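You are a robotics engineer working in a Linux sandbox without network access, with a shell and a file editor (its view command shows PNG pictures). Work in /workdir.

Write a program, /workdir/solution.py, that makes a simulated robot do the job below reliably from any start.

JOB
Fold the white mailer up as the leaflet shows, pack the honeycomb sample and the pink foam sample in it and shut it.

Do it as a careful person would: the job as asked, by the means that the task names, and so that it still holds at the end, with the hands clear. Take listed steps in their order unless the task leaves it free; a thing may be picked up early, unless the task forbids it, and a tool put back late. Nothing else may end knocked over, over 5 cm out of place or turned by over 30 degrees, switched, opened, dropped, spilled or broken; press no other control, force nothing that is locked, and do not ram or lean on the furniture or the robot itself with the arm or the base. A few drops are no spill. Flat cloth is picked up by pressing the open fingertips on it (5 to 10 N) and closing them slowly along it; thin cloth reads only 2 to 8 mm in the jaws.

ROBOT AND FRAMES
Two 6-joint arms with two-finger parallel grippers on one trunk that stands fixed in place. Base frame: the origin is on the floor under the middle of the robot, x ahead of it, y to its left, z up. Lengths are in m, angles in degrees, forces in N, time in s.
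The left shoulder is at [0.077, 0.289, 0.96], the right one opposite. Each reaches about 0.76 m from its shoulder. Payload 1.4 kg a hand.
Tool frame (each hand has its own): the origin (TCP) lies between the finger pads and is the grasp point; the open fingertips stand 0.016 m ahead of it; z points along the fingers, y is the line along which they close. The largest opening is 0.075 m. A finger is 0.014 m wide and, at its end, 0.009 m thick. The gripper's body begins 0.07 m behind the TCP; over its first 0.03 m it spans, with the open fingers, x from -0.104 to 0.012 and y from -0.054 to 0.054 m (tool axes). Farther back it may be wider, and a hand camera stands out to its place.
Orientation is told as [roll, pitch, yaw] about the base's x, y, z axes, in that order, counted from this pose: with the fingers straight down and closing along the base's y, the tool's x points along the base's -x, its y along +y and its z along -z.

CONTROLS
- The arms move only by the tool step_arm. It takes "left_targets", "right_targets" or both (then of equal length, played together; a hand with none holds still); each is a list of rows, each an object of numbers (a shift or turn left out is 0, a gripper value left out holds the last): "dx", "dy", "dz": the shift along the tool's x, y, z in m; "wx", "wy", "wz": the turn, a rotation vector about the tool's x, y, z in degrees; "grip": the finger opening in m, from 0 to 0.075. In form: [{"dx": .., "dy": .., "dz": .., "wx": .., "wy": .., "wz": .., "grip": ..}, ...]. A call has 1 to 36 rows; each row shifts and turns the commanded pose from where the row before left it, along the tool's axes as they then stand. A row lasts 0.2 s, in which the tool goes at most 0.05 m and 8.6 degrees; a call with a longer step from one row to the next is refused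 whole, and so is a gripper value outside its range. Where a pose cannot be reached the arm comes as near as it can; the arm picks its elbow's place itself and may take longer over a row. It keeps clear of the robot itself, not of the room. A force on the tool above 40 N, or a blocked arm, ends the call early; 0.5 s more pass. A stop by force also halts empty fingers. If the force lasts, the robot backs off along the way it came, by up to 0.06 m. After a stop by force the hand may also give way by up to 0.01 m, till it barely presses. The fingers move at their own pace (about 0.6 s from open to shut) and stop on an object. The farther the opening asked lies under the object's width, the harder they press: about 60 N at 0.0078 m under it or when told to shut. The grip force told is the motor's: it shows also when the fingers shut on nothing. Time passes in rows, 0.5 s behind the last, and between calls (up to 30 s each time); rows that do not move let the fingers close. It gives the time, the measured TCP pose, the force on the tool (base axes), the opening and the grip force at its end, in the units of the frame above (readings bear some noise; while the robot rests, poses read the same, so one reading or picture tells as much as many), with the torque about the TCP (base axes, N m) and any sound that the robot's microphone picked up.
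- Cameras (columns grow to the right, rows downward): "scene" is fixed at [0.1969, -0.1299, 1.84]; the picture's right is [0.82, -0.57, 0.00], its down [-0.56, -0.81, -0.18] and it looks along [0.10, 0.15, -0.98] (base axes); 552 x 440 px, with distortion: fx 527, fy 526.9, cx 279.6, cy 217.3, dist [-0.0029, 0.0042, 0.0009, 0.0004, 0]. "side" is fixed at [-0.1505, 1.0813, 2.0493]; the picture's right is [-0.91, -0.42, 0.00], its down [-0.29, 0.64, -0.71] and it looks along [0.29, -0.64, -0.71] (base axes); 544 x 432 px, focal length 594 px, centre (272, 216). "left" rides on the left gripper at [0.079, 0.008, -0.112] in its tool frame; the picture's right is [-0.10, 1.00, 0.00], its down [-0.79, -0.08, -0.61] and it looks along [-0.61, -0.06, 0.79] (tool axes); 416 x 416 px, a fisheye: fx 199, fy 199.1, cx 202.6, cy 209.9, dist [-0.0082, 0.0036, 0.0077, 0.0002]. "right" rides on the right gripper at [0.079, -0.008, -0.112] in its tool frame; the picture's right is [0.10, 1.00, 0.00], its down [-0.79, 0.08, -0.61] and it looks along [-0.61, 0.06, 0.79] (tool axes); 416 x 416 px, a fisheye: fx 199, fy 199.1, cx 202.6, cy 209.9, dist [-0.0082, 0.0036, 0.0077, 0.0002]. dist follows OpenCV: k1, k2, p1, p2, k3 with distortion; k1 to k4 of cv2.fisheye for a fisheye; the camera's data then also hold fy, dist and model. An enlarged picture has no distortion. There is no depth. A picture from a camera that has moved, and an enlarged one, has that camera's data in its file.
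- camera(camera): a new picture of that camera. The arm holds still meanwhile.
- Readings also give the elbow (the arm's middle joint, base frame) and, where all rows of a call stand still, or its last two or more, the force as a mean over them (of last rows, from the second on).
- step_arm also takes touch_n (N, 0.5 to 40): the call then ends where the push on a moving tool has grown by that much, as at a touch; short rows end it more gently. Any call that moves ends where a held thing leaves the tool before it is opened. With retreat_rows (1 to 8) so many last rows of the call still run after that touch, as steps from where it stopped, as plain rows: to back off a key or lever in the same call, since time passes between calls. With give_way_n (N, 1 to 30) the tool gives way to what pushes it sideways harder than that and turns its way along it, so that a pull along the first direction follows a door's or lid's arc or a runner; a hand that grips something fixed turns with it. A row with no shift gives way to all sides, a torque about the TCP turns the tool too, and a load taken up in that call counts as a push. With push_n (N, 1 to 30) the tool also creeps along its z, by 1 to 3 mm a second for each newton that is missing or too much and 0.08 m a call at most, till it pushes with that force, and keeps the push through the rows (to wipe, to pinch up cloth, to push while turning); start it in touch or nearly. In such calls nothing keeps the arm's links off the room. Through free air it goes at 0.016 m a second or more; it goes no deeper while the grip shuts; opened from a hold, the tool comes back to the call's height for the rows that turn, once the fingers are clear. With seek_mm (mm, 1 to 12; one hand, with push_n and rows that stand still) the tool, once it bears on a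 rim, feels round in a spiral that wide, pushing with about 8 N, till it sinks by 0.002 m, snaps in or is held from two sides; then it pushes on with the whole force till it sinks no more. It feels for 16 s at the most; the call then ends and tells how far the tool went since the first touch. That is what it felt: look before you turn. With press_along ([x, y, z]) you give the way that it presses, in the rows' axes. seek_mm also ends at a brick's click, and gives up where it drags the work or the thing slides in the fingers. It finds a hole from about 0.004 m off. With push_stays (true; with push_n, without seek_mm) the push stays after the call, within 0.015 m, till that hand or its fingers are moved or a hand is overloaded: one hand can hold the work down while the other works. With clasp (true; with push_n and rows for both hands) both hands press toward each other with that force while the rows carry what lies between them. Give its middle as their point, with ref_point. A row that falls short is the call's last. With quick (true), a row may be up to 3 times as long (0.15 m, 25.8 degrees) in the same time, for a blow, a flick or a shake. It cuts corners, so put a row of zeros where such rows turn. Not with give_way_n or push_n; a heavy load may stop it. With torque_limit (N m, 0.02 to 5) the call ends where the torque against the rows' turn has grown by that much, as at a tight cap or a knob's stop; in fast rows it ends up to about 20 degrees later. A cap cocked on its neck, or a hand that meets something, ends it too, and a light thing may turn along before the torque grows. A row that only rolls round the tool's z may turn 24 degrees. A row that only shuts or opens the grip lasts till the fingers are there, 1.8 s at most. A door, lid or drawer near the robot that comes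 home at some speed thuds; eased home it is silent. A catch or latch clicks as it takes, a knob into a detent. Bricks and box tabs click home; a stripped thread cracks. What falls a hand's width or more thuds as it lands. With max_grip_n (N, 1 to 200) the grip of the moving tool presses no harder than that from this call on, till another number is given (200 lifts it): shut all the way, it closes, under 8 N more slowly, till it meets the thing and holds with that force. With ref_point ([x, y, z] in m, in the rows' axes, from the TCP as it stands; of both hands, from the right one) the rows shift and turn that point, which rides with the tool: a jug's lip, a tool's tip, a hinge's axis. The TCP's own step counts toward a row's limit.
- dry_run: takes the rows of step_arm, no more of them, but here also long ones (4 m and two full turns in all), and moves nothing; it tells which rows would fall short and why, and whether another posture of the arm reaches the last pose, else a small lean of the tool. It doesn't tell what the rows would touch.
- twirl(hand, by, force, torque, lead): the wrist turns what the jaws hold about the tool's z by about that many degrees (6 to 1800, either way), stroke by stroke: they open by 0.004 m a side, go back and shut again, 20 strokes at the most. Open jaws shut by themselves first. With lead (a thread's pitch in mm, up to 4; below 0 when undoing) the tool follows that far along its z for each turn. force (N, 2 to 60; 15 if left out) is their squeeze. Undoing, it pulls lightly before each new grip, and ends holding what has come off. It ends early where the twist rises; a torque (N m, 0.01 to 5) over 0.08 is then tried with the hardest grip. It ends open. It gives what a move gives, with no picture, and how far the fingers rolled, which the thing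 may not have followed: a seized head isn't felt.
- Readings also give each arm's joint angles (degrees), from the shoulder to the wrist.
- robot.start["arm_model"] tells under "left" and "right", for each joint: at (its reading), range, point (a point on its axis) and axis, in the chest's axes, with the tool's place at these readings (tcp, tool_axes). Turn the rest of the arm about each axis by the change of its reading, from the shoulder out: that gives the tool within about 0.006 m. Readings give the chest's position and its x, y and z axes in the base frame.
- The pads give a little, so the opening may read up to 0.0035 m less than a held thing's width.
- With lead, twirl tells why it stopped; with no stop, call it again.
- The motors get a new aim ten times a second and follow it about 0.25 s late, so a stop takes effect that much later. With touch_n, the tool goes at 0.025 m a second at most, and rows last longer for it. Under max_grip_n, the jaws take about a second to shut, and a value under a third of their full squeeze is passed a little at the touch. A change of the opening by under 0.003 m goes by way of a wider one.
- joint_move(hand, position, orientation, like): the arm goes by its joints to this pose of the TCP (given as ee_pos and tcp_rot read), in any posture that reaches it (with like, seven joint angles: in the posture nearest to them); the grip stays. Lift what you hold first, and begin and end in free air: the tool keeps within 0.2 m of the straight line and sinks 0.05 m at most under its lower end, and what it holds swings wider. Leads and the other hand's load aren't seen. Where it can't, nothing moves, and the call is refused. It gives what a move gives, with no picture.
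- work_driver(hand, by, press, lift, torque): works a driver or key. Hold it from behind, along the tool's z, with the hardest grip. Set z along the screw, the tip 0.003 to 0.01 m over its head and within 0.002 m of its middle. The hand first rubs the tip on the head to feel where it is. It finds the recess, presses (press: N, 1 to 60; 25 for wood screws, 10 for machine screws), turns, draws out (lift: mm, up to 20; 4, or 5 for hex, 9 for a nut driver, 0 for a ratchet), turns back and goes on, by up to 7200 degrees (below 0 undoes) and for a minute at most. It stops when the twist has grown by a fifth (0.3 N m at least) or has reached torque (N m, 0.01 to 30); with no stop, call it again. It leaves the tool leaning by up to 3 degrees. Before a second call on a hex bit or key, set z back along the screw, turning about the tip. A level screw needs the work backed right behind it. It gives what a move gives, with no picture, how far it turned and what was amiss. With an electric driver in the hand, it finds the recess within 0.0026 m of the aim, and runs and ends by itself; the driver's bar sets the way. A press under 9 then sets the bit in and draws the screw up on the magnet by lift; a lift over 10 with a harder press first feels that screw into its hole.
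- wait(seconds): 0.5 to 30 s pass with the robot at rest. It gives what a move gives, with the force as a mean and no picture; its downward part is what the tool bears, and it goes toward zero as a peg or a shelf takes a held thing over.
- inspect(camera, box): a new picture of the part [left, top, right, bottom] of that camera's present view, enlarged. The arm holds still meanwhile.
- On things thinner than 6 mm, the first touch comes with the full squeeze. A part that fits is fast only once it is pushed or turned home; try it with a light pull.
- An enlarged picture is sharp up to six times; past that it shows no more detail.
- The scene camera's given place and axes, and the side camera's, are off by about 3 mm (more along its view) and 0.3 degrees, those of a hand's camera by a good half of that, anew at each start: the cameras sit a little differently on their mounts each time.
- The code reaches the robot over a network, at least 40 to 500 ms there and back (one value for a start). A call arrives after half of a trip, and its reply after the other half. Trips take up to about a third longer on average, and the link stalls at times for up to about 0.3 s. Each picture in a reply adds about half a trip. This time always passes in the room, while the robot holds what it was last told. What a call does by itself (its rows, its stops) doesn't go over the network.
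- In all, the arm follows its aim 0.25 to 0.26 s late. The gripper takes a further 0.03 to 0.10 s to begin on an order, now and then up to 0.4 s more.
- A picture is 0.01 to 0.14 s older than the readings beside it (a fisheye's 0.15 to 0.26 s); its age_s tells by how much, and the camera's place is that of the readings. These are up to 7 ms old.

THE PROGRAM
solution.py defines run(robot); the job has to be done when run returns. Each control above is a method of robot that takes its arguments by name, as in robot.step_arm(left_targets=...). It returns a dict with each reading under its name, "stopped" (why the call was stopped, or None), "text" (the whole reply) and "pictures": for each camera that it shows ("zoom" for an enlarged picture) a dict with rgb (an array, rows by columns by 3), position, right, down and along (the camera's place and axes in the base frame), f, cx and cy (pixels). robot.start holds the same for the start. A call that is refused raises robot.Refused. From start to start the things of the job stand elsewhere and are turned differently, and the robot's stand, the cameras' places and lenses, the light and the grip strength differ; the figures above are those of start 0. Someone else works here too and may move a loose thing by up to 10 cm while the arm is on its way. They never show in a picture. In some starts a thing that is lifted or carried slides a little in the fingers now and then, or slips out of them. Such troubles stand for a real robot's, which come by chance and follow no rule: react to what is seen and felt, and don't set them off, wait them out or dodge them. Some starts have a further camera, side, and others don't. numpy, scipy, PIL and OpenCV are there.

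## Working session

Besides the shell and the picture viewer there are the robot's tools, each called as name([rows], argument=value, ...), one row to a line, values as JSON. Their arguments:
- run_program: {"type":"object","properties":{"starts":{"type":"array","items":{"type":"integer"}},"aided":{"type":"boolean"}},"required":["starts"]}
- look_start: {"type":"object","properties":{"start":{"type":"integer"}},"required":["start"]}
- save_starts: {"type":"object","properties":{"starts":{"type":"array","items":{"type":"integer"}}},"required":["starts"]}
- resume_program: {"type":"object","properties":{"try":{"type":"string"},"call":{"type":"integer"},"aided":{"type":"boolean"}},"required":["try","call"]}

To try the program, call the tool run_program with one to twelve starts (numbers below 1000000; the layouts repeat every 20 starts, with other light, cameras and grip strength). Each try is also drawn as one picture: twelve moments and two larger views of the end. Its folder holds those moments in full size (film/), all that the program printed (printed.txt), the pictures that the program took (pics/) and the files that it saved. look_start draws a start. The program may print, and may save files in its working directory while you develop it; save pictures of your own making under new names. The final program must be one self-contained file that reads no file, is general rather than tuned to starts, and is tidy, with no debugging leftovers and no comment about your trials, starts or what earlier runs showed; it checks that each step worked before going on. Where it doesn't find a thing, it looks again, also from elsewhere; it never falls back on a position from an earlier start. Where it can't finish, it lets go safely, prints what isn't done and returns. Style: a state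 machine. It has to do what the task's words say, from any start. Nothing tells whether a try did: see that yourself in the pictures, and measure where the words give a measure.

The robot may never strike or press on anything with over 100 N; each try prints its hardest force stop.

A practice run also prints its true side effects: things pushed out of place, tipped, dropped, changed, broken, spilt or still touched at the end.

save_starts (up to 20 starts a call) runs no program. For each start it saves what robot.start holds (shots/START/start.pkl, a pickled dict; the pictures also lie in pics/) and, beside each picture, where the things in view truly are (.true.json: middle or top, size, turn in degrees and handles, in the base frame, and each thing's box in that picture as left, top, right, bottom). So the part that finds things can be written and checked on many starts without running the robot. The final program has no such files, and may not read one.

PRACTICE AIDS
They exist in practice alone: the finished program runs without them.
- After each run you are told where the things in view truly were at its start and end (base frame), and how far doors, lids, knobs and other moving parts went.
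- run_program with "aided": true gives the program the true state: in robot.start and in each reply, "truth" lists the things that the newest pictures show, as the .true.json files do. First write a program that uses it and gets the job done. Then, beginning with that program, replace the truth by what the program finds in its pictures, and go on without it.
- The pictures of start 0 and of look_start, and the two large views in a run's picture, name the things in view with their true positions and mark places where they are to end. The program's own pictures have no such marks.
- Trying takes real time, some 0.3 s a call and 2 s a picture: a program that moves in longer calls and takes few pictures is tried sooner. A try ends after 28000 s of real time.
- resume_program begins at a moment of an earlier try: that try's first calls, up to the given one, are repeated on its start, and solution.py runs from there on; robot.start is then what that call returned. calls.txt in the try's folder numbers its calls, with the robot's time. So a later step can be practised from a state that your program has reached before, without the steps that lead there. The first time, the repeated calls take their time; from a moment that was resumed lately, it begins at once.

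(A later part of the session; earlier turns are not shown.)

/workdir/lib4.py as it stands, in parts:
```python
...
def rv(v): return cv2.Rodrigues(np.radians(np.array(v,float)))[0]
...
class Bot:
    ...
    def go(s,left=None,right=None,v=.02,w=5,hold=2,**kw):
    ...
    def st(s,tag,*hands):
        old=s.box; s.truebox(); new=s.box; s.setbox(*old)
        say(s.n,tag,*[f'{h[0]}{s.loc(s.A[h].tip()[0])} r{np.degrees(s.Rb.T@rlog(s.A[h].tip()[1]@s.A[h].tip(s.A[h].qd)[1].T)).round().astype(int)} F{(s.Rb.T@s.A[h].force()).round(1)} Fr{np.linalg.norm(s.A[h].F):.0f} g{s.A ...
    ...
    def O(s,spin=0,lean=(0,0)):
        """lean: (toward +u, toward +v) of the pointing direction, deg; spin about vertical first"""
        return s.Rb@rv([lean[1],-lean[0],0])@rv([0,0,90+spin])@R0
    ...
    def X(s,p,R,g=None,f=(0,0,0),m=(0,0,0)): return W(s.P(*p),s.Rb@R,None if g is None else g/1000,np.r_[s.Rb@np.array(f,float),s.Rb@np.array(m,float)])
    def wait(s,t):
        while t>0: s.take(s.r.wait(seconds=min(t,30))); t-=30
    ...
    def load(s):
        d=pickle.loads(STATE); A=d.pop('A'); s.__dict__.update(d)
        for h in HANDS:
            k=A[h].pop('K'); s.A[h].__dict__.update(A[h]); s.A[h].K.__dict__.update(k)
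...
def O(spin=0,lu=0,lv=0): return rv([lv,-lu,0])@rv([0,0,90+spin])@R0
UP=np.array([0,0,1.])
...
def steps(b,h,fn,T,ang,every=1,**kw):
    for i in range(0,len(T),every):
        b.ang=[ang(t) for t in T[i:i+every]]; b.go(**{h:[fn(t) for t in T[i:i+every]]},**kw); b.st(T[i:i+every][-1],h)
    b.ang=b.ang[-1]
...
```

```bash
cd /workdir; echo ------; cat dry.py; echo ------; cat mk.py; echo -----; cat geo.py
```

```text
------
"""offline run of e.py: kinematics + clearances only.  usage: dry.py [RUN ckpt] ; b.ang = planned panel angles"""
import sys,glob,pickle,os,geo,numpy as np
STATE=None
if len(sys.argv)>2: STATE=open(sorted(glob.glob(f'runs/{sys.argv[1]}*'))[-1]+f'/{sys.argv[2]}.ck','rb').read()
exec(open(os.environ.get('LIB','lib4.py')).read().replace("TXT=open('log.txt','w')","TXT=sys.stdout")); exec(open('e.py').read())
LIVE=False
class R_:
    start=pickle.load(open('shots/19/start.pkl','rb'))
_go=Bot.go; Bot.send=lambda s,*a,**k:None
for n in('settle','pic','zoom','show','angles','save','wait','look','st','truebox','relook','sync'): setattr(Bot,n,lambda s,*a,**k:None)
def go(s,left=None,right=None,**kw):
    ways={h:x for h,x in(('left',left),('right',right)) if x}; n=max(map(len,ways.values())); worst={}; bt=(999,); qs={h:[] for h in ways}
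    for i in range(n):
        _go(s,**{h:[x[min(i,len(x)-1)]] for h,x in ways.items()},**kw); parts={}
        for h in HANDS:
            a=s.A[h]; w=ways[h][min(i,len(ways[h])-1)] if h in ways else None
            if w and w[2] is not None: a.g=w[2]
            parts[h]=geo.armpts(a.K,a.qd+a.off,a.g); a.q=a.qd.copy()
            if h in ways: qs[h].append(np.degrees(a.qd))
            A=s.ang[min(i,len(s.ang)-1)] if isinstance(getattr(s,'ang',{}),list) else getattr(s,'ang',{})
            for (k,p),d in geo.clear(globals(),parts[h],s.c,s.Rb,A).items():
                k='f' if k in('f+','f-') else k
                if k=='shank' and p=='front' and parts[h]['f'][:,2].min()<.785 and abs(s.loc(a.tip()[0])[1]+51.5)<4: continue
                if d<(-4 if k=='f' and p!='slab' else 3 if k=='shank' and p!='slab' else 10): key=f'{h[0]}.{k}/{p}'; worst[key]=min(worst.get(key,(99,)),(round(d),i))
        bt=min(bt,geo.between(parts['left'],parts['right'])+(i,))
    lim=any(np.abs(np.array(q)[:,3]).max()>82 or np.abs(np.array(q)[:,5]).max()>110 or np.abs(np.array(q)[:,4]-90).max()>82 or np.array(q)[:,2].min()<25 or np.array(q)[:,2].max()>170 for q in qs.values())
    if worst or lim or bt[0]<45 or os.environ.get('ALL'): print(sys._getframe(1).f_lineno,{h[0]:' '.join(f'{a:.0f}..{b:.0f}' for a,b in zip(np.min(q,0)[2:],np.max(q,0)[2:])) for h,q in qs.items()},' '.join(f'{k}={d}@{i}' for k,(d,i) in worst.items()),bt if bt[0]<60 else '')
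Bot.go=go
run(R_())
------
import sys,glob,pickle,os
lib=os.environ.get('LIB','lib4.py'); st='STATE=None\n'
if len(sys.argv)>2:
    run=sorted(glob.glob(f'runs/{sys.argv[1]}*'))[-1]; d=open(f'{run}/{sys.argv[2]}.ck','rb').read(); st=f'STATE={d!r}\n'; print('resume',run,'call',pickle.loads(d)['n'])
open('solution.py','w').write(st+open(lib).read()+open('e.py').read())
-----
import numpy as np, pickle
from scipy.spatial import cKDTree
def boxpts(x0,x1,y0,y1,z0,z1,s=8):
    g=[np.linspace(a,b,max(2,int((b-a)/s)+1)) for a,b in((x0,x1),(y0,y1),(z0,z1))]
    P=np.stack(np.meshgrid(*g),-1).reshape(-1,3); return P[((P==[x0,y0,z0])|(P==[x1,y1,z1])).any(1)]
def handpts(g):
    """mm, origin at fingertip, tool axes -> dict of parts"""
    F=[]
    for z in np.arange(0,-87,-4.3):
        t=-z/86; x0=-7-53*t**1.25; x1=7+5*t; th=9+13*t
        for x in np.linspace(x0,x1,int((x1-x0)/5)+2): F+=[(x,g/2,z),(x,g/2+th,z),(x,g/2+th/2,z)]
    F=np.array(F); w=max(46,g/2+17)
    a=np.linspace(0,2*np.pi,16,endpoint=False)
    cyl=np.array([(-45+32*np.cos(t),32*np.sin(t),z) for t in a for z in range(-116,-190,-12)])
    F=np.vstack([F,F*[1,-1,1]])
    return {'f':F[F[:,2]>-12],'shank':F[F[:,2]<-12],'body':np.vstack([boxpts(-104 if g>30 else -96,12,-w,w,-116,-86),cyl]),'cam':np.vstack([np.array([79,0,-128])+22*sph(),boxpts(0,66,-6,6,-134,-122)])}
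def sph(n=40):
    i=np.arange(n)+.5; z=1-2*i/n; a=i*2.39996; return np.c_[np.sqrt(1-z*z)*np.cos(a),np.sqrt(1-z*z)*np.sin(a),z]
S=sph()
def armpts(K,q,g):
    p,R,J,pts=K.fk(q,True); tip=p+R@[0,0,.016]; d={k:v/1000@R.T+tip for k,v in handpts(g*1000).items()}
    ax4=J[3:,3]; ax5=J[3:,4]
    cs=[(pts[3]+ax4*t,.035) for t in(-.02,.02)]+[(pts[4]-ax5*t,.035) for t in(0,.04)]+[((pts[3]+pts[4])/2,.035)]
    d['wrist']=np.vstack([c+r*S for c,r in cs]); d['fore']=np.vstack([pts[2]+(pts[3]-pts[2])*t+.04*S for t in np.linspace(0,.9,8)])
    return d
def polydist(P,poly):
    A=np.array(poly,float); B=np.roll(A,-1,0); E=B-A; D=P[:,None,:2]-A
    t=np.clip((D*E).sum(-1)/(E*E).sum(-1),0,1); d=np.linalg.norm(D-t[...,None]*E,axis=-1).min(1)
    c=E[:,0]*D[...,1]-E[:,1]*D[...,0]; d[(c>=-20).all(1)|(c<=20).all(1)]=0
    return np.hypot(d,P[:,2])-1.4
def clear(G,parts,c,Rb,ang):
    out={}
    for k,P in parts.items():
        out[k,'table']=(P[:,2].min()-.74)*1000
        out[k,'slab']=np.maximum(P[:,0]-.169,P[:,2]-.845).min()*1000
        if k=='fore': continue
        Q=(P-c)@Rb*1000
        for n,(_,_,_,poly) in G['PANELS'].items():
            R,t=G['frame'](n,ang); L=(Q-t)@R; m=np.abs(L[:,2])<40
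            if m.any(): out[k,n]=polydist(L[m],poly).min()
    return out
def between(A,B):
    best=(9,None,None)
    for kb,Pb in B.items():
        T=cKDTree(Pb)
        for ka,Pa in A.items(): best=min(best,(T.query(Pa,distance_upper_bound=.3)[0].min(),ka,kb))
    return round(best[0]*1000),best[1],best[2]
```

```bash
cd /workdir; ls runs | tail -5; ls runs/042*; ls runs/042*/pics runs/042*/film; cat runs/042*/log.txt | cut -c1-230
```

```text
038_start19
039_start19
040_start19
041_start19
042_start19
calls.txt
film
film.png
log.txt
pics
printed.txt
solution.py
runs/042_start19/film:
00_510s.png
01_510s.png
02_510s.png
03_539s.png
04_539s.png
05_539s.png
06_539s.png
07_539s.png
08_539s.png
09_561s.png
10_561s.png
11_561s.png

runs/042_start19/pics:
250_zoom.json
250_zoom.png
255_zoom.json
255_zoom.png
184 free front=83 back=79 outerL=42 fearL=90 bearL=80 fearR=86 bearR=84 | box [0. 0.] 0.0 
187 nipped r[108.4  69.2 101.4] r[-1 -1  0] F[-0.  -0.4 -0.6] Fr4 g1.8 front=83 back=79 outerL=42 fearL=90 bearL=80 fearR=86 bearR=84 | box [-1.2 -3.7] -1.5 
189 held r[111.2  49.8 101.1] r[-1 -1  0] F[-0.1 -0.   7.1] Fr8 g1.8 front=83 back=79 outerL=41 fearL=90 bearL=80 fearR=86 bearR=84 lid=2 | box [-0.8 -9. ] -2.2 
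190 up l[-117.6  -14.    92.7] r[-1  1  0] F[-0.4 -0.1 -1.9] Fr4 g0.1 front=83 back=79 outerL=81 fearL=90 bearL=88 fearR=86 topL=3 bearR=84 lid=2 innerL=2 | box [0.9 1.6] 1.1 1
191 10 l[-101.1  -19.2   80.5] r[-1 -3 -1] F[-1.3 -0.5  1.8] Fr4 g32.1 front=83 back=79 outerL=90 fearL=90 bearL=90 fearR=86 topL=14 bearR=84 lid=2 innerL=11 | box [ 2.4 -1.4] 2.7 
192 30 l[-87.8 -25.7  75.2] r[-3 -3 -1] F[-0.9  0.1  2.9] Fr3 g32.2 front=83 back=79 outerL=90 fearL=90 bearL=90 fearR=86 topL=30 bearR=84 lid=2 innerL=13 wingR=3 | box [ 4.7 -5. ] 4.8 
193 50 l[-82.7 -25.3  68.5] r[-3 -2 -1] F[-1.1 -0.8  4.2] Fr4 g32.3 front=83 back=79 outerL=90 fearL=90 bearL=90 fearR=86 topL=46 bearR=84 lid=2 innerL=13 wingR=3 | box [ 4.8 -4.9] 4.7 
194 70 l[-82.  -24.6  60.2] r[-2 -1  0] F[-0.1 -0.2  4.2] Fr4 g32.4 front=83 back=79 outerL=90 fearL=90 bearL=90 fearR=86 topL=68 bearR=84 lid=2 innerL=12 wingR=3 | box [ 4.9 -4.9] 4.7 
195 90 l[-82.6 -24.3  52.8] r[-2 -1  0] F[ 1.  -0.4  4.8] Fr3 g32.3 front=83 back=86 outerL=90 fearL=90 bearL=90 fearR=86 topL=88 bearR=84 lid=2 innerL=12 wingR=3 | box [ 4.7 -3.7] 5.0 
196 110 l[-82.9 -23.2  47. ] r[-2 -1  0] F[ 2.1 -0.5  4.9] Fr3 g32.4 front=84 back=86 outerL=90 fearL=90 bearL=90 fearR=86 topL=91 bearR=84 lid=2 innerL=29 wingR=3 | box [ 4.7 -3.7] 5.0 
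197 130 l[-86.5 -24.7  36. ] r[-2  0  0] F[2.2 1.  0.2] Fr5 g32.3 front=84 back=86 outerL=90 fearL=90 bearL=90 fearR=86 topL=92 bearR=84 lid=2 innerL=54 wingR=3 | box [ 4.6 -3.8] 5.0 
198 150 l[-83.5 -24.5  26.7] r[-3 -1 -1] F[ 1.6  0.9 -0.3] Fr3 g27.6 front=84 back=86 outerL=90 fearL=89 bearL=89 fearR=86 topL=94 bearR=84 lid=2 innerL=62 wingR=3 | box [ 4.3 -3.7] 5.0 
199 170 l[-88.7 -23.5  22.6] r[-2 -1  0] F[ 0.7 -4.7 13.5] Fr20 g16.9 front=83 back=86 outerL=89 fearL=89 bearL=89 fearR=86 topL=78 bearR=84 lid=2 innerL=91 wingR=3 | box [ 4.1 -3.7] 4.9 
   ! 200 ['stopped in row 2 (left hand): the held thing left the tool; the commanded pose is now the measured one']
200 STOP l[-94.2 -19.4  23.6] r[-2  0  2] F[ 0.3 -8.3 22.8] Fr2 g23.5 r[109.7  60.4 102.8] r[-2 -1  0] F[ 0.  -0.3  7.4] Fr2 g1.8 front=83 back=85 outerL=90 fearL=89 bearL=89 fearR=86 topL=75 bearR=84 lid=2 innerL=104 | box [ 2.1 
   ! 201 ['heard: click']
201 180 l[-94.8 -19.   14.6] r[-1  0  0] F[0.4 1.1 1.4] Fr10 g10.0 front=83 back=85 outerL=90 fearL=89 bearL=89 fearR=86 topL=84 bearR=84 lid=2 innerL=96 | box [ 1.8 -4.2] 2.1 
203 squeezed l[-95.8 -18.7  14.3] r[-1  0  0] F[0.2 1.5 0.5] Fr10 g8.8 front=83 back=85 outerL=90 fearL=89 bearL=89 fearR=86 topL=84 bearR=84 lid=2 innerL=96 | box [ 1.5 -4.7] 1.4 
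205 open l[-95.5 -17.6  15.2] r[-1  0  1] F[ 0.2  1.1 -3.4] Fr1 g39.6 front=83 back=85 outerL=90 fearL=89 bearL=89 fearR=86 topL=84 bearR=84 lid=2 innerL=95 | box [ 1.3 -4.7] 1.4 
206 out l[-95.6 -49.3  89.2] r[0 0 0] F[-0.1  0.4 -0.7] Fr3 g69.6 front=83 back=85 outerL=90 fearL=89 bearL=89 fearR=86 topL=84 bearR=84 lid=2 innerL=95 | box [ 1.4 -4.9] 1.3 
```

View /workdir/start0/pics/000_scene.png

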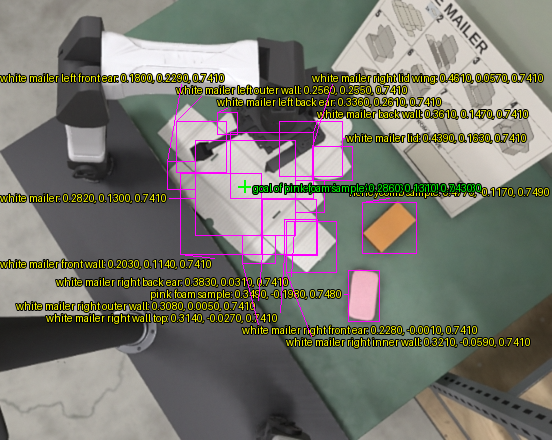

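View /workdir/runs/042_start19/pics/255_zoom.png

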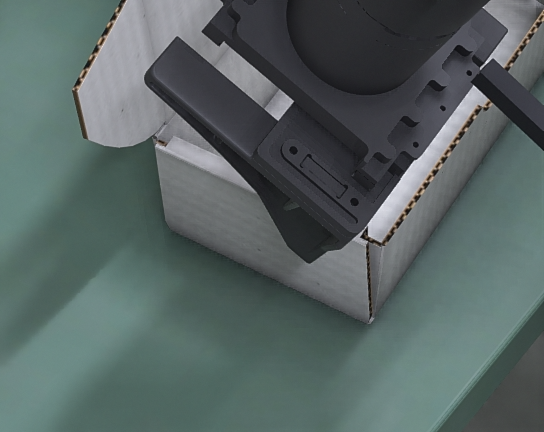

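```bash
cd /workdir; tail -15 runs/042*/calls.txt | cut -c1-200; python - <<E
import json
d=json.load(open('shots/19/pics/000_scene.true.json')) if 0 else None
E
ls shots/19 shots/19/pics; python -c "
import json,glob
f=glob.glob('shots/19/**/*side.true.json',recursive=True)+glob.glob('shots/19/**/*scene.true.json',recursive=True)
d=json.load(open(f[0]))
for t in (d if isinstance(d,list) else d.get('things',d)): print(t)
" | cut -c1-330
```

```text
193 540.7 s step_arm
194 542.1 s step_arm
195 543.5 s step_arm
196 545.0 s step_arm
197 546.4 s step_arm
198 548.0 s step_arm
199 550.3 s step_arm
200 551.3 s step_arm
201 552.5 s step_arm
202 552.6 s inspect
203 554.7 s step_arm
204 556.1 s step_arm
205 558.5 s step_arm
206 560.3 s step_arm
207 560.4 s inspect
shots/19:
pics
start.pkl

shots/19/pics:
000_left.json
000_left.png
000_left.true.json
000_right.json
000_right.png
000_right.true.json
000_scene.json
000_scene.png
000_scene.true.json
000_side.json
000_side.png
000_side.true.json
{'name': 'white mailer', 'centre': [0.319, 0.122, 0.741], 'size': [0.196, 0.103, 0.003], 'yaw': -91.0, 'tilt': 0, 'foot_top_z': [0.74, 0.743], 'box': [244, 244, 338, 326]}
{'name': 'honeycomb sample', 'centre': [0.42, -0.144, 0.749], 'size': [0.1, 0.054, 0.018], 'yaw': 72.0, 'tilt': 0, 'foot_top_z': [0.74, 0.758], 'box': [296, 180, 326, 209]}
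{'name': 'white mailer inside', 'top': [0.323, 0.122, 0.743], 'size': [0.152, 0.076], 'yaw': -91.0}
{'name': 'pink foam sample', 'centre': [0.605, -0.082, 0.748], 'size': [0.1, 0.054, 0.017], 'yaw': 38.0, 'tilt': 0, 'foot_top_z': [0.74, 0.757], 'box': [223, 167, 263, 187]}
{'name': 'white mailer front wall', 'centre': [0.238, 0.123, 0.741], 'moves': 'turns', 'axis': [0.01, 1.0, 0.0], 'pivot': [0.268, 0.122, 0.741], 'now': -0.0, 'shut_open': [90.0, 0.0], 'box': [287, 265, 343, 340]}
{'name': 'white mailer back wall', 'centre': [0.4, 0.121, 0.741], 'moves': 'turns', 'axis': [-0.01, -1.0, 0.0], 'pivot': [0.371, 0.121, 0.741], 'now': -0.0, 'shut_open': [90.0, 0.0], 'box': [222, 233, 298, 300]}
{'name': 'white mailer left outer wall', 'centre': [0.32, 0.25, 0.741], 'moves': 'turns', 'axis': [1.0, -0.01, 0.0], 'pivot': [0.32, 0.22, 0.741], 'now': -0.0, 'shut_open': [90.0, 0.0], 'box': [225, 301, 286, 348]}
{'name': 'white mailer left front ear', 'centre': [0.241, 0.24, 0.741], 'handles': [[0.245, 0.257, 0.741]], 'moves': 'turns', 'axis': [1.0, -0.01, 0.0], 'pivot': [0.238, 0.218, 0.741], 'now': -0.0, 'shut_open': [90.0, 0.0], 'box': [275, 326, 311, 353]}
{'name': 'white mailer right outer wall', 'centre': [0.318, -0.006, 0.741], 'moves': 'turns', 'axis': [-1.0, 0.01, 0.0], 'pivot': [0.318, 0.024, 0.741], 'now': -0.0, 'shut_open': [90.0, 0.0], 'box': [299, 228, 342, 265]}
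{'name': 'white mailer left back ear', 'centre': [0.4, 0.238, 0.741], 'handles': [[0.396, 0.255, 0.741]], 'moves': 'turns', 'axis': [1.0, -0.01, 0.0], 'pivot': [0.402, 0.216, 0.741], 'now': 0.0, 'shut_open': [90.0, 0.0], 'box': [215, 287, 244, 314]}
{'name': 'white mailer right front ear', 'centre': [0.238, 0.005, 0.741], 'handles': [[0.242, -0.012, 0.741]], 'moves': 'turns', 'axis': [-1.0, 0.01, 0.0], 'pivot': [0.236, 0.028, 0.741], 'now': -0.0, 'shut_open': [90.0, 0.0]}
{'name': 'white mailer left wall top', 'centre': [0.321, 0.283, 0.741], 'moves': 'turns', 'axis': [1.0, -0.01, 0.0], 'pivot': [0.321, 0.279, 0.741], 'now': -0.0, 'shut_open': [90.0, 0.0], 'box': [225, 321, 266, 349]}
{'name': 'white mailer right back ear', 'centre': [0.397, 0.004, 0.741], 'handles': [[0.393, -0.013, 0.741]], 'moves': 'turns', 'axis': [-1.0, 0.01, 0.0], 'pivot': [0.4, 0.026, 0.741], 'now': 0.0, 'shut_open': [90.0, 0.0], 'box': [277, 225, 307, 244]}
{'name': 'white mailer right wall top', 'centre': [0.317, -0.039, 0.741], 'moves': 'turns', 'axis': [-1.0, 0.01, 0.0], 'pivot': [0.317, -0.035, 0.741], 'now': -0.0, 'shut_open': [90.0, 0.0], 'box': [315, 227, 341, 242]}
{'name': 'white mailer lid', 'centre': [0.48, 0.12, 0.741], 'moves': 'turns', 'axis': [-0.01, -1.0, 0.0], 'pivot': [0.43, 0.121, 0.741], 'now': -0.0, 'shut_open': [90.0, 0.0], 'box': [189, 217, 274, 284]}
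{'name': 'white mailer left inner wall', 'centre': [0.321, 0.315, 0.741], 'handles': [[0.321, 0.336, 0.741]], 'moves': 'turns', 'axis': [1.0, -0.01, 0.0], 'pivot': [0.321, 0.286, 0.741], 'now': -0.0, 'shut_open': [90.0, 0.0], 'box': [207, 323, 264, 370]}
```

```bash
cd /workdir; cp e.py e_roll.py
cat > e.py <<'E'
def frontpinch(b,al,u=40,R=O(-90,20),psi0=-25,rho=34,top=140,rest=84):
    h='left'; e=np.array([0,-1.,0]); ax=np.cross(e,UP)
    def at(al,th,psi,g,back=0,side=0,P=0,M=0):
        o=np.array([u,51.5,1.4])+rv(ax*al)@e*103; T=rv(ax*psi); c=o+rv(ax*th)@e*rho+T@(UP*back+e*side); f=-P*UP
        return b.X(c,T@R,g,f,np.cross((o-c)/1000,f)+M*ax)
    b.ang={}; b.go(left=[at(al,al,psi0,60,75,5)],v=.03,w=8); b.go(left=[at(al,al,psi0,60,0,5)],v=.01); b.st('around',h); t=90+psi0
    b.go(left=[at(al-2,(al+t)/2,psi0,20,0,2),at(al-6,t,psi0,0,P=2)],v=.004,hold=3); b.st('pinched',h)
    for k in(.25,.5,.75,1):
        th=t+(90-t)*k; b.go(left=[at((al-6)*(1-k),th,th-90,0,P=3,M=.25)],v=.01 if k<.7 else .003); b.st(k,h)
    S={'back':al}
    for top,hold,M in((140,10,.25),(140,30,.25),(140,90,.25),(150,30,.5)):
        steps(b,h,lambda t:at(0,t,t-90,0,P=4,M=M),list(range(95,top+1,5)),lambda t:S|{'front':t},20); b.wait(hold); b.st('held',h)
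        T=list(range(top,rest,-5)); b.ang=[S|{'front':t} for t in T]; b.go(left=[at(0,t,t-90,0,P=2) for t in T]); b.ang=S|{'front':rest}
        b.go(left=[at(0,rest,rest-90,16)],hold=5); b.st('rest',h); b.go(left=[at(0,rest,rest-90,0,P=2)],hold=4)
def run(robot):
    b=Bot(robot); frontpinch(b,40)
E
./dd 035 see 3
```

```text
329 {'l': '76..132 21..80 52..72 -67..-47'} l.wrist/lid=0@9 l.wrist/tuck=2@9 
13 {'l': '76..141 10..80 52..80 -67..-43'} l.wrist/lid=0@0 l.wrist/tuck=2@0 
329 {'l': '76..132 21..80 52..72 -67..-47'} l.wrist/lid=0@9 l.wrist/tuck=2@9 
resume runs/035_start19 call 70
```

resume_program(try="035_start19", call=70, aided=true)

```text
start 19: the program ran to its end; ended at 362 s after 31 calls; force stops 0; side effects: mailer front is still touched; picture: runs/043_start19/film.png
truly, at the start (base frame, m): white mailer middle [0.319, 0.122, 0.741], turned -91.0 degrees; honeycomb sample middle [0.42, -0.144, 0.749], turned 72.0 degrees; white mailer inside top [0.323, 0.122, 0.743], turned -91.0 degrees; pink foam sample middle [0.605, -0.082, 0.748], turned 38.0 degrees; white mailer front wall middle [0.238, 0.123, 0.741], turned to -0.0 degrees (shut 90.0, open 0.0); white mailer back wall middle [0.4, 0.121, 0.741], turned to -0.0 degrees (shut 90.0, open 0.0); white mailer left outer wall middle [0.32, 0.25, 0.741], turned to -0.0 degrees (shut 90.0, open 0.0); white mailer left front ear middle [0.241, 0.24, 0.741], turned to -0.0 degrees (shut 90.0, open 0.0); white mailer right outer wall middle [0.318, -0.006, 0.741], turned to -0.0 degrees (shut 90.0, open 0.0); white mailer left back ear middle [0.4, 0.238, 0.741], turned to 0.0 degrees (shut 90.0, open 0.0); white mailer right front ear middle [0.238, 0.005, 0.741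], turned to -0.0 degrees (shut 90.0, open 0.0); white mailer left wall top middle [0.321, 0.283, 0.741], turned to -0.0 degrees (shut 90.0, open 0.0); white mailer right back ear middle [0.397, 0.004, 0.741], turned to 0.0 degrees (shut 90.0, open 0.0); white mailer right wall top middle [0.317, -0.039, 0.741], turned to -0.0 degrees (shut 90.0, open 0.0); white mailer lid middle [0.48, 0.12, 0.741], turned to -0.0 degrees (shut 90.0, open 0.0); white mailer left inner wall middle [0.321, 0.315, 0.741], turned to -0.0 degrees (shut 90.0, open 0.0)
truly, at the end (base frame, m): white mailer middle [0.342, 0.187, 0.742], turned -79.0 degrees; honeycomb sample middle [0.42, -0.144, 0.749], turned 72.0 degrees; white mailer inside top [0.346, 0.187, 0.743], turned -79.0 degrees; pink foam sample middle [0.605, -0.082, 0.748], turned 38.0 degrees; white mailer front wall middle [0.288, 0.177, 0.771], turned to 83.5 degrees (shut 90.0, open 0.0); white mailer right front ear middle [0.308, 0.061, 0.77], turned to -6.7 degrees (shut 90.0, open 0.0); white mailer right outer wall middle [0.366, 0.061, 0.742], turned to 0.5 degrees (shut 90.0, open 0.0); white mailer back wall middle [0.417, 0.201, 0.757], turned to 32.5 degrees (shut 90.0, open 0.0); white mailer right wall top middle [0.372, 0.029, 0.742], turned to 0.5 degrees (shut 90.0, open 0.0); white mailer left front ear middle [0.264, 0.291, 0.77], turned to -6.7 degrees (shut 90.0, open 0.0); white mailer right back ear middle [0.438, 0.085, 0.756], turned to 0.0 degrees (shut 90.0, open 0.0); white mailer right inner wall middle [0.378, -0.003, 0.743], turned to -0.0 degrees (shut 90.0, open 0.0); white mailer left outer wall middle [0.318, 0.312, 0.742], turned to -0.0 degrees (shut 90.0, open 0.0); white mailer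 lid middle [0.484, 0.213, 0.799], turned to -1.2 degrees (shut 90.0, open 0.0); white mailer left back ear middle [0.394, 0.316, 0.756], turned to -0.1 degrees (shut 90.0, open 0.0); white mailer left wall top middle [0.312, 0.345, 0.742], turned to 0.4 degrees (shut 90.0, open 0.0)
truly, parts that move: white mailer front wall turns from 90 (shut) to 0 (open) degrees: -0 at the start, -0 to 144.2 on the way, 83.5 at the end; white mailer back wall turns from 90 (shut) to 0 (open) degrees: -0 at the start, -0 to 40.4 on the way, 32.5 at the end; white mailer left outer wall turns from 90 (shut) to 0 (open) degrees: -0 at the start, -0 to 0.5 on the way, -0 at the end; white mailer left front ear turns from 90 (shut) to 0 (open) degrees: -0 at the start, -17.6 to -0 on the way, -6.7 at the end; white mailer right outer wall turns from 90 (shut) to 0 (open) degrees: -0 at the start, -0 to 1.2 on the way, 0.5 at the end; white mailer left back ear turns from 90 (shut) to 0 (open) degrees: 0 at the start, -0.1 to 0 on the way, -0.1 at the end; white mailer right front ear turns from 90 (shut) to 0 (open) degrees: -0 at the start, -17.6 to 0.1 on the way, -6.7 at the end; white mailer left wall top turns from 90 (shut) to 0 (open) degrees: -0 at the start, -0 to 0.5 on the way, 0.4 at the end
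```

```bash
cd /workdir; ./lg
```

```text
74 around l[38.3 -59.9 84. ] F[0.5 0.9 -2.4] Fr2 g60.3 back=40 | box [0.7 17.2] -0.2 41
75 pinched l[39.4 -47. 90.3] F[-0.5 -0.1 3.4] Fr6 g2.3 front=32 back=38 | box [3.3 14.7] -0.7 31
76 0.25 l[39.5 -50.2 77.1] F[-0.1 2. 2.3] Fr3 g2.4 front=47 back=38 | box [2.9 12. ] -0.6 22
77 0.5 l[39.3 -52.3 63. ] F[0.2 2.5 0.8] Fr2 g2.4 front=62 back=38 | box [2.4 9. ] -0.6 13
78 0.75 l[38.8 -52.7 47.9] F[0.4 2.4 -0.7] Fr3 g2.4 front=78 back=38 | box [2.1 5.4] -0.7 4
79 1 l[38.6 -50. 39.9] F[-1.4 0.7 6.3] Fr12 g2.4 front=88 back=38 | box [1.8 3.4] -0.6 
80 140 l[38.8 -21.5 28.3] F[-0.8 2.1 5.7] Fr8 g2.3 front=138 back=29 fearL=-4 fearR=-4 | box [1.9 1.5] 0.8 
81 held l[38.9 -21.3 28. ] F[-0.8 2.1 5.7] Fr7 g2.3 front=139 back=28 fearL=-6 fearR=-6 | box [1.8 1.4] 0.7 
83 rest l[40.3 -53.9 39.3] F[-0.9 -0.8 4. ] Fr2 g16.3 front=83 back=31 | box [-1.4 -6.7] 2.3 1
85 140 l[41.7 -22.1 25.1] F[0. 2. 5.3] Fr8 g2.3 front=139 back=28 fearL=-5 fearR=-5 | box [4.1 3.7] 0.7 
86 held l[41.8 -21.9 25. ] F[-0. 2.2 5.7] Fr6 g2.3 front=139 back=27 fearL=-7 fearR=-7 | box [4.1 3.7] 0.7 
88 rest l[39.3 -54.8 35.7] F[-0. 0.1 0. ] Fr3 g16.3 front=83 back=32 | box [0.8 -5.7] 0.2 
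90 140 l[40.7 -25.4 24. ] F[0.2 0.4 3.5] Fr6 g2.3 front=139 back=28 fearL=-5 fearR=-5 | box [4.3 2. ] 0.5 
93 held l[40.9 -24.8 23.4] F[0. 1. 4.5] Fr6 g2.3 front=140 back=26 fearL=-7 fearR=-7 | box [4.2 2.1] 0.8 
95 rest l[38. -56.2 33.1] F[0.6 0.7 -3.2] Fr4 g16.6 front=83 back=32 | box [-0.1 -5.8] 0.1 1
 ! ik short left 2.5 [16. 69. 68. 88. 51. -70.]
 ! ik short left 50.6 [15. 76. 58. 88. 50. -72.]
97 150 l[60.8 6.8 16.7] F[1.1 2.5 7.7] Fr29 g2.5 front=143 back=22 fearL=-13 fearR=-13 lid=-2 | box [22.7 30.9] 6.0 
98 held l[61.6 7.8 16.4] F[1.2 3.6 8.8] Fr27 g2.7 front=144 back=22 fearL=-18 fearR=-18 lid=-2 | box [23.6 31.7] 6.5 
 ! ik short left 50.6 [15. 76. 58. 88. 50. -72.]
 ! ik short left 2.5 [16. 69. 68. 88. 51. -70.]
100 rest l[39.7 -54.7 33.9] F[-0. 0.1 -0.3] Fr3 g16.4 front=86 back=32 fearL=-7 fearR=-7 | box [-1.4 -5.6] 0.3 
```

```bash
cd /workdir; sed -i 's/top=140,rest=84/top=140,rest=97/; s/((140,10,.25),(140,30,.25),(140,90,.25),(150,30,.5))/((140,2,.25),(140,10,.25),(140,30,.25),(140,90,.25),(145,30,.4))/; s/b.go(left=\[at(0,rest,rest-90,16)\],hold=5); b.st(.rest.,h); b.go(left=\[at(0,rest,rest-90,0,P=2)\],hold=4)/b.go(left=[at(0,rest,rest-90,12)],hold=4); b.go(left=[at(0,87,-3,30)],hold=5); b.st("rest",h); b.wait(10); b.st("later",h); b.go(left=[at(0,84,-6,0,P=2)],hold=4)/' e.py; tail -6 e.py; ./dd 035 see 0
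```

```text
    for top,hold,M in((140,2,.25),(140,10,.25),(140,30,.25),(140,90,.25),(145,30,.4)):
        steps(b,h,lambda t:at(0,t,t-90,0,P=4,M=M),list(range(95,top+1,5)),lambda t:S|{'front':t},20); b.wait(hold); b.st('held',h)
        T=list(range(top,rest,-5)); b.ang=[S|{'front':t} for t in T]; b.go(left=[at(0,t,t-90,0,P=2) for t in T]); b.ang=S|{'front':rest}
        b.go(left=[at(0,rest,rest-90,12)],hold=4); b.go(left=[at(0,87,-3,30)],hold=5); b.st("rest",h); b.wait(10); b.st("later",h); b.go(left=[at(0,84,-6,0,P=2)],hold=4)
def run(robot):
    b=Bot(robot); frontpinch(b,40)
resume runs/035_start19 call 70
```

resume_program(try="035_start19", call=70, aided=true)

```text
start 19: the program ran to its end; ended at 432 s after 46 calls; force stops 0; side effects: mailer front is still touched; picture: runs/044_start19/film.png
truly, at the start (base frame, m): white mailer middle [0.319, 0.122, 0.741], turned -91.0 degrees; honeycomb sample middle [0.42, -0.144, 0.749], turned 72.0 degrees; white mailer inside top [0.323, 0.122, 0.743], turned -91.0 degrees; pink foam sample middle [0.605, -0.082, 0.748], turned 38.0 degrees; white mailer front wall middle [0.238, 0.123, 0.741], turned to -0.0 degrees (shut 90.0, open 0.0); white mailer back wall middle [0.4, 0.121, 0.741], turned to -0.0 degrees (shut 90.0, open 0.0); white mailer left outer wall middle [0.32, 0.25, 0.741], turned to -0.0 degrees (shut 90.0, open 0.0); white mailer left front ear middle [0.241, 0.24, 0.741], turned to -0.0 degrees (shut 90.0, open 0.0); white mailer right outer wall middle [0.318, -0.006, 0.741], turned to -0.0 degrees (shut 90.0, open 0.0); white mailer left back ear middle [0.4, 0.238, 0.741], turned to 0.0 degrees (shut 90.0, open 0.0); white mailer right front ear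 middle [0.238, 0.005, 0.741], turned to -0.0 degrees (shut 90.0, open 0.0); white mailer left wall top middle [0.321, 0.283, 0.741], turned to -0.0 degrees (shut 90.0, open 0.0); white mailer right back ear middle [0.397, 0.004, 0.741], turned to 0.0 degrees (shut 90.0, open 0.0); white mailer right wall top middle [0.317, -0.039, 0.741], turned to -0.0 degrees (shut 90.0, open 0.0); white mailer lid middle [0.48, 0.12, 0.741], turned to -0.0 degrees (shut 90.0, open 0.0); white mailer left inner wall middle [0.321, 0.315, 0.741], turned to -0.0 degrees (shut 90.0, open 0.0)
truly, at the end (base frame, m): white mailer middle [0.334, 0.185, 0.749], turned -80.0 degrees; honeycomb sample middle [0.42, -0.144, 0.749], turned 72.0 degrees; white mailer inside top [0.338, 0.186, 0.75], turned -80.0 degrees; pink foam sample middle [0.605, -0.082, 0.748], turned 38.0 degrees; white mailer front wall middle [0.281, 0.175, 0.784], turned to 77.9 degrees (shut 90.0, open 0.0); white mailer right front ear middle [0.302, 0.06, 0.783], turned to -1.1 degrees (shut 90.0, open 0.0); white mailer right outer wall middle [0.357, 0.059, 0.748], turned to 0.3 degrees (shut 90.0, open 0.0); white mailer back wall middle [0.411, 0.199, 0.754], turned to 31.5 degrees (shut 90.0, open 0.0); white mailer right wall top middle [0.363, 0.027, 0.748], turned to 0.4 degrees (shut 90.0, open 0.0); white mailer left front ear middle [0.26, 0.291, 0.784], turned to -1.1 degrees (shut 90.0, open 0.0); white mailer right back ear middle [0.43, 0.083, 0.753], turned to 0.0 degrees (shut 90.0, open 0.0); white mailer left outer wall middle [0.311, 0.311, 0.749], turned to 0.1 degrees (shut 90.0, open 0.0); white mailer right inner wall middle [0.368, -0.005, 0.749], turned to -0.0 degrees (shut 90.0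, open 0.0); white mailer left back ear middle [0.388, 0.314, 0.754], turned to -0.1 degrees (shut 90.0, open 0.0); white mailer left wall top middle [0.305, 0.343, 0.749], turned to 0.4 degrees (shut 90.0, open 0.0); white mailer lid middle [0.482, 0.212, 0.785], turned to -1.2 degrees (shut 90.0, open 0.0)
truly, parts that move: white mailer front wall turns from 90 (shut) to 0 (open) degrees: -0 at the start, -0 to 142.8 on the way, 77.9 at the end; white mailer back wall turns from 90 (shut) to 0 (open) degrees: -0 at the start, -0 to 40.4 on the way, 31.5 at the end; white mailer left outer wall turns from 90 (shut) to 0 (open) degrees: -0 at the start, -0 to 0.5 on the way, 0.1 at the end; white mailer left front ear turns from 90 (shut) to 0 (open) degrees: -0 at the start, -13.4 to -0 on the way, -1.1 at the end; white mailer right outer wall turns from 90 (shut) to 0 (open) degrees: -0 at the start, -0 to 0.7 on the way, 0.3 at the end; white mailer left back ear turns from 90 (shut) to 0 (open) degrees: 0 at the start, -0.1 to 0 on the way, -0.1 at the end; white mailer right front ear turns from 90 (shut) to 0 (open) degrees: -0 at the start, -13.4 to 0.1 on the way, -1.1 at the end; white mailer left wall top turns from 90 (shut) to 0 (open) degrees: -0 at the start, -0 to 0.5 on the way, 0.4 at the end
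```

```bash
cd /workdir; ./lg | tail -n +7
```

```text
80 140 l[38.2 -23.1 27.2] F[-0.8 1.4 4.9] Fr8 g2.4 front=139 back=28 fearL=-4 fearR=-4 | box [1.7 0.9] 0.6 
81 held l[38.1 -22.9 27. ] F[-0.8 1.4 4.9] Fr8 g2.4 front=139 back=28 fearL=-6 fearR=-6 | box [1.7 0.9] 0.6 
84 rest l[38.1 -54.3 34.9] F[-0.3 -0.1 0.4] Fr4 g30.3 front=78 back=32 | box [-2.3 5.7] 3.9 
85 later l[38.3 -54.6 34.9] F[-0.2 -0.1 -0.1] Fr2 g30.3 front=78 back=32 | box [-2.3 5.7] 3.9 
87 140 l[39.1 -26.2 24.7] F[-0.2 0.7 4.3] Fr7 g2.3 front=139 back=27 fearL=-5 fearR=-5 | box [3.6 0.2] 0.8 
88 held l[39. -25.9 24.1] F[-0.3 0.9 4.5] Fr6 g2.3 front=140 back=26 fearL=-7 fearR=-7 | box [3.6 0.3] 0.9 
91 rest l[39.7 -53.9 34.3] F[0.2 0. -0.8] Fr3 g30.6 front=83 back=32 | box [1. 1.3] 2.2 
92 later l[39.5 -54.6 34.5] F[0.2 0. -0.9] Fr2 g30.6 front=83 back=32 | box [1. 1.3] 2.2 
94 140 l[39.5 -26.3 24.6] F[-0.1 0.2 3.5] Fr7 g2.7 front=139 back=28 fearL=-5 fearR=-5 | box [5.1 1.4] 0.3 1
95 held l[39.7 -25.7 23.5] F[-0.1 0.6 4. ] Fr7 g2.7 front=140 back=27 fearL=-7 fearR=-7 | box [5.3 1.8] 0.5 
98 rest l[39.2 -53.7 34.6] F[-0.2 -0.1 0.1] Fr4 g30.2 front=83 back=32 | box [1.1 1.6] 1.9 
99 later l[39.3 -54.5 34.6] F[-0.1 -0.1 -0.3] Fr2 g30.2 front=83 back=32 | box [1.1 1.6] 1.9 
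101 140 l[39.6 -26.3 24. ] F[0. -0.1 3.1] Fr7 g2.4 front=139 back=28 fearL=-5 fearR=-5 | box [4.8 0.8] 0.7 
104 held l[39.9 -25.9 23.6] F[-0. 0.6 4. ] Fr6 g2.4 front=140 back=26 fearL=-7 fearR=-7 | box [4.8 1.1] 0.9 
107 rest l[39.7 -53.7 33.9] F[0.3 0.3 -1.6] Fr3 g30.3 front=83 back=32 | box [1. 0.6] 2.2 
108 later l[39.6 -54.2 33.8] F[0.4 0.3 -2. ] Fr2 g30.3 front=83 back=32 | box [1. 0.6] 2.2 
 ! ik short left 2.5 [16. 69. 68. 88. 51. -70.]
110 145 l[42.5 -22.1 25.2] F[0.2 0.8 3.9] Fr8 g2.5 front=141 back=24 fearL=-7 fearR=-7 | box [7.1 2.7] 0.7 3
111 held l[42.2 -22.4 22.8] F[0.2 0.9 3.9] Fr5 g2.5 front=143 back=21 fearL=-13 fearR=-13 | box [7.1 2.7] 0.9 2
 ! ik short left 2.5 [16. 69. 68. 88. 51. -70.]
114 rest l[39.7 -53.3 34.3] F[0.3 0.3 -1.3] Fr3 g30.4 front=84 back=30 | box [1.4 2.9] 1.4 11
115 later l[39.7 -53.8 34.3] F[0.4 0.3 -1.6] Fr2 g30.4 front=84 back=30 | box [1.3 2.8] 1.4 11
```

```bash
cd /workdir; cat runs/040*/log.txt | sed -E "s/ r\[[- 0-9]*\] F/ F/g; s/ +/ /g; s/\[ /[/g; s/ (fear|bear)[LR]?=[-0-9]+//g" | tail -16 | cut -c1-200
```

```text
180 up l[-132.3 -10.7 87.2] F[-4. -2.8 6.2] Fr8 g0.1 front=91 back=77 outerL=80 topL=-11 innerL=-12 | box [5.3 1.6] -0.9 
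181 10 l[-103.3 -17.1 77.9] F[-2.8 0.3 2.7] Fr5 g28.0 front=92 back=77 outerL=90 topL=10 innerL=8 | box [5.3 1.5] -0.9 
182 30 l[-92.7 -19.3 73.2] F[-3.2 0.8 4.7] Fr6 g28.0 front=92 back=77 outerL=90 topL=27 innerL=12 | box [5.1 1. ] -0.5 
183 50 l[-87.7 -19.1 68.6] F[-3. 0.2 6.7] Fr5 g28.1 front=92 back=77 outerL=90 topL=43 innerL=12 | box [5.1 1. ] -0.5 
184 70 l[-85.6 -18.5 62.4] F[-0.9 0.5 6.6] Fr6 g28.2 front=92 back=78 outerL=90 topL=57 innerL=18 | box [5.1 1.1] -0.5 
185 90 l[-89.1 -18.6 54.8] F[0.7 0.7 5.6] Fr4 g28.1 front=91 back=78 outerL=87 topL=77 innerL=30 | box [5.1 1.1] -0.5 
186 110 l[-87.8 -20.6 49.1] F[1.7 -0.3 8. ] Fr5 g28.4 front=91 back=78 outerL=87 topL=75 innerL=48 | box [5.1 1. ] -0.5 
187 130 l[-89.1 -24.7 34.3] F[2. 1. 2.2] Fr3 g28.3 front=91 back=78 outerL=88 topL=70 innerL=82 | box [5.2 1. ] -0.6 
188 150 l[-84.5 -27.4 24.5] F[1.1 0.3 3.3] Fr4 g25.4 front=91 back=78 outerL=89 topL=68 innerL=90 | box [5.1 0.9] -0.5 
 ! 189 ['stopped in row 6 (left hand): the held thing left the tool; the commanded pose is now the measured one']
189 STOP l[-89.3 -23. 14.5] F[0.7 0.6 3.8] Fr3 g16.1 r[60.6 -49.8 31.8] F[2.1 -0.8 13.1] Fr4 g2.6 front=91 back=79 outerL=90 topL=64 innerL=107 | box [5.2 1. ] -0.4 
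190 170 l[-89.6 -23.7 13.7] F[0.8 1.2 1.9] Fr7 g16.1 front=91 back=79 outerL=90 topL=64 innerL=107 | box [5. 1.] -0.4 
191 180 l[-93.6 -24.4 6.7] F[0.9 2.5 -2.1] Fr6 g11.0 front=91 back=80 outerL=90 topL=60 innerL=118 | box [3.5 -1.1] 0.6 
193 squeezed l[-95.1 -24.7 6.5] F[0.5 2.5 -2. ] Fr6 g8.4 front=91 back=80 outerL=90 topL=62 innerL=118 | box [2.5 -2.2] 0.2 
195 open l[-94.5 -23.5 7.4] F[0.6 2.2 -9.2] Fr1 g40.4 front=91 back=80 outerL=89 topL=57 innerL=105 | box [2. -2.3] 0.2 
196 out l[-96.3 -46. 91.9] F[-0.3 -0.7 1.8] Fr2 g70.5 front=90 back=79 outerL=52 topL=39 innerL=69 | box [-2.7 -0.6] 0.4 1
```

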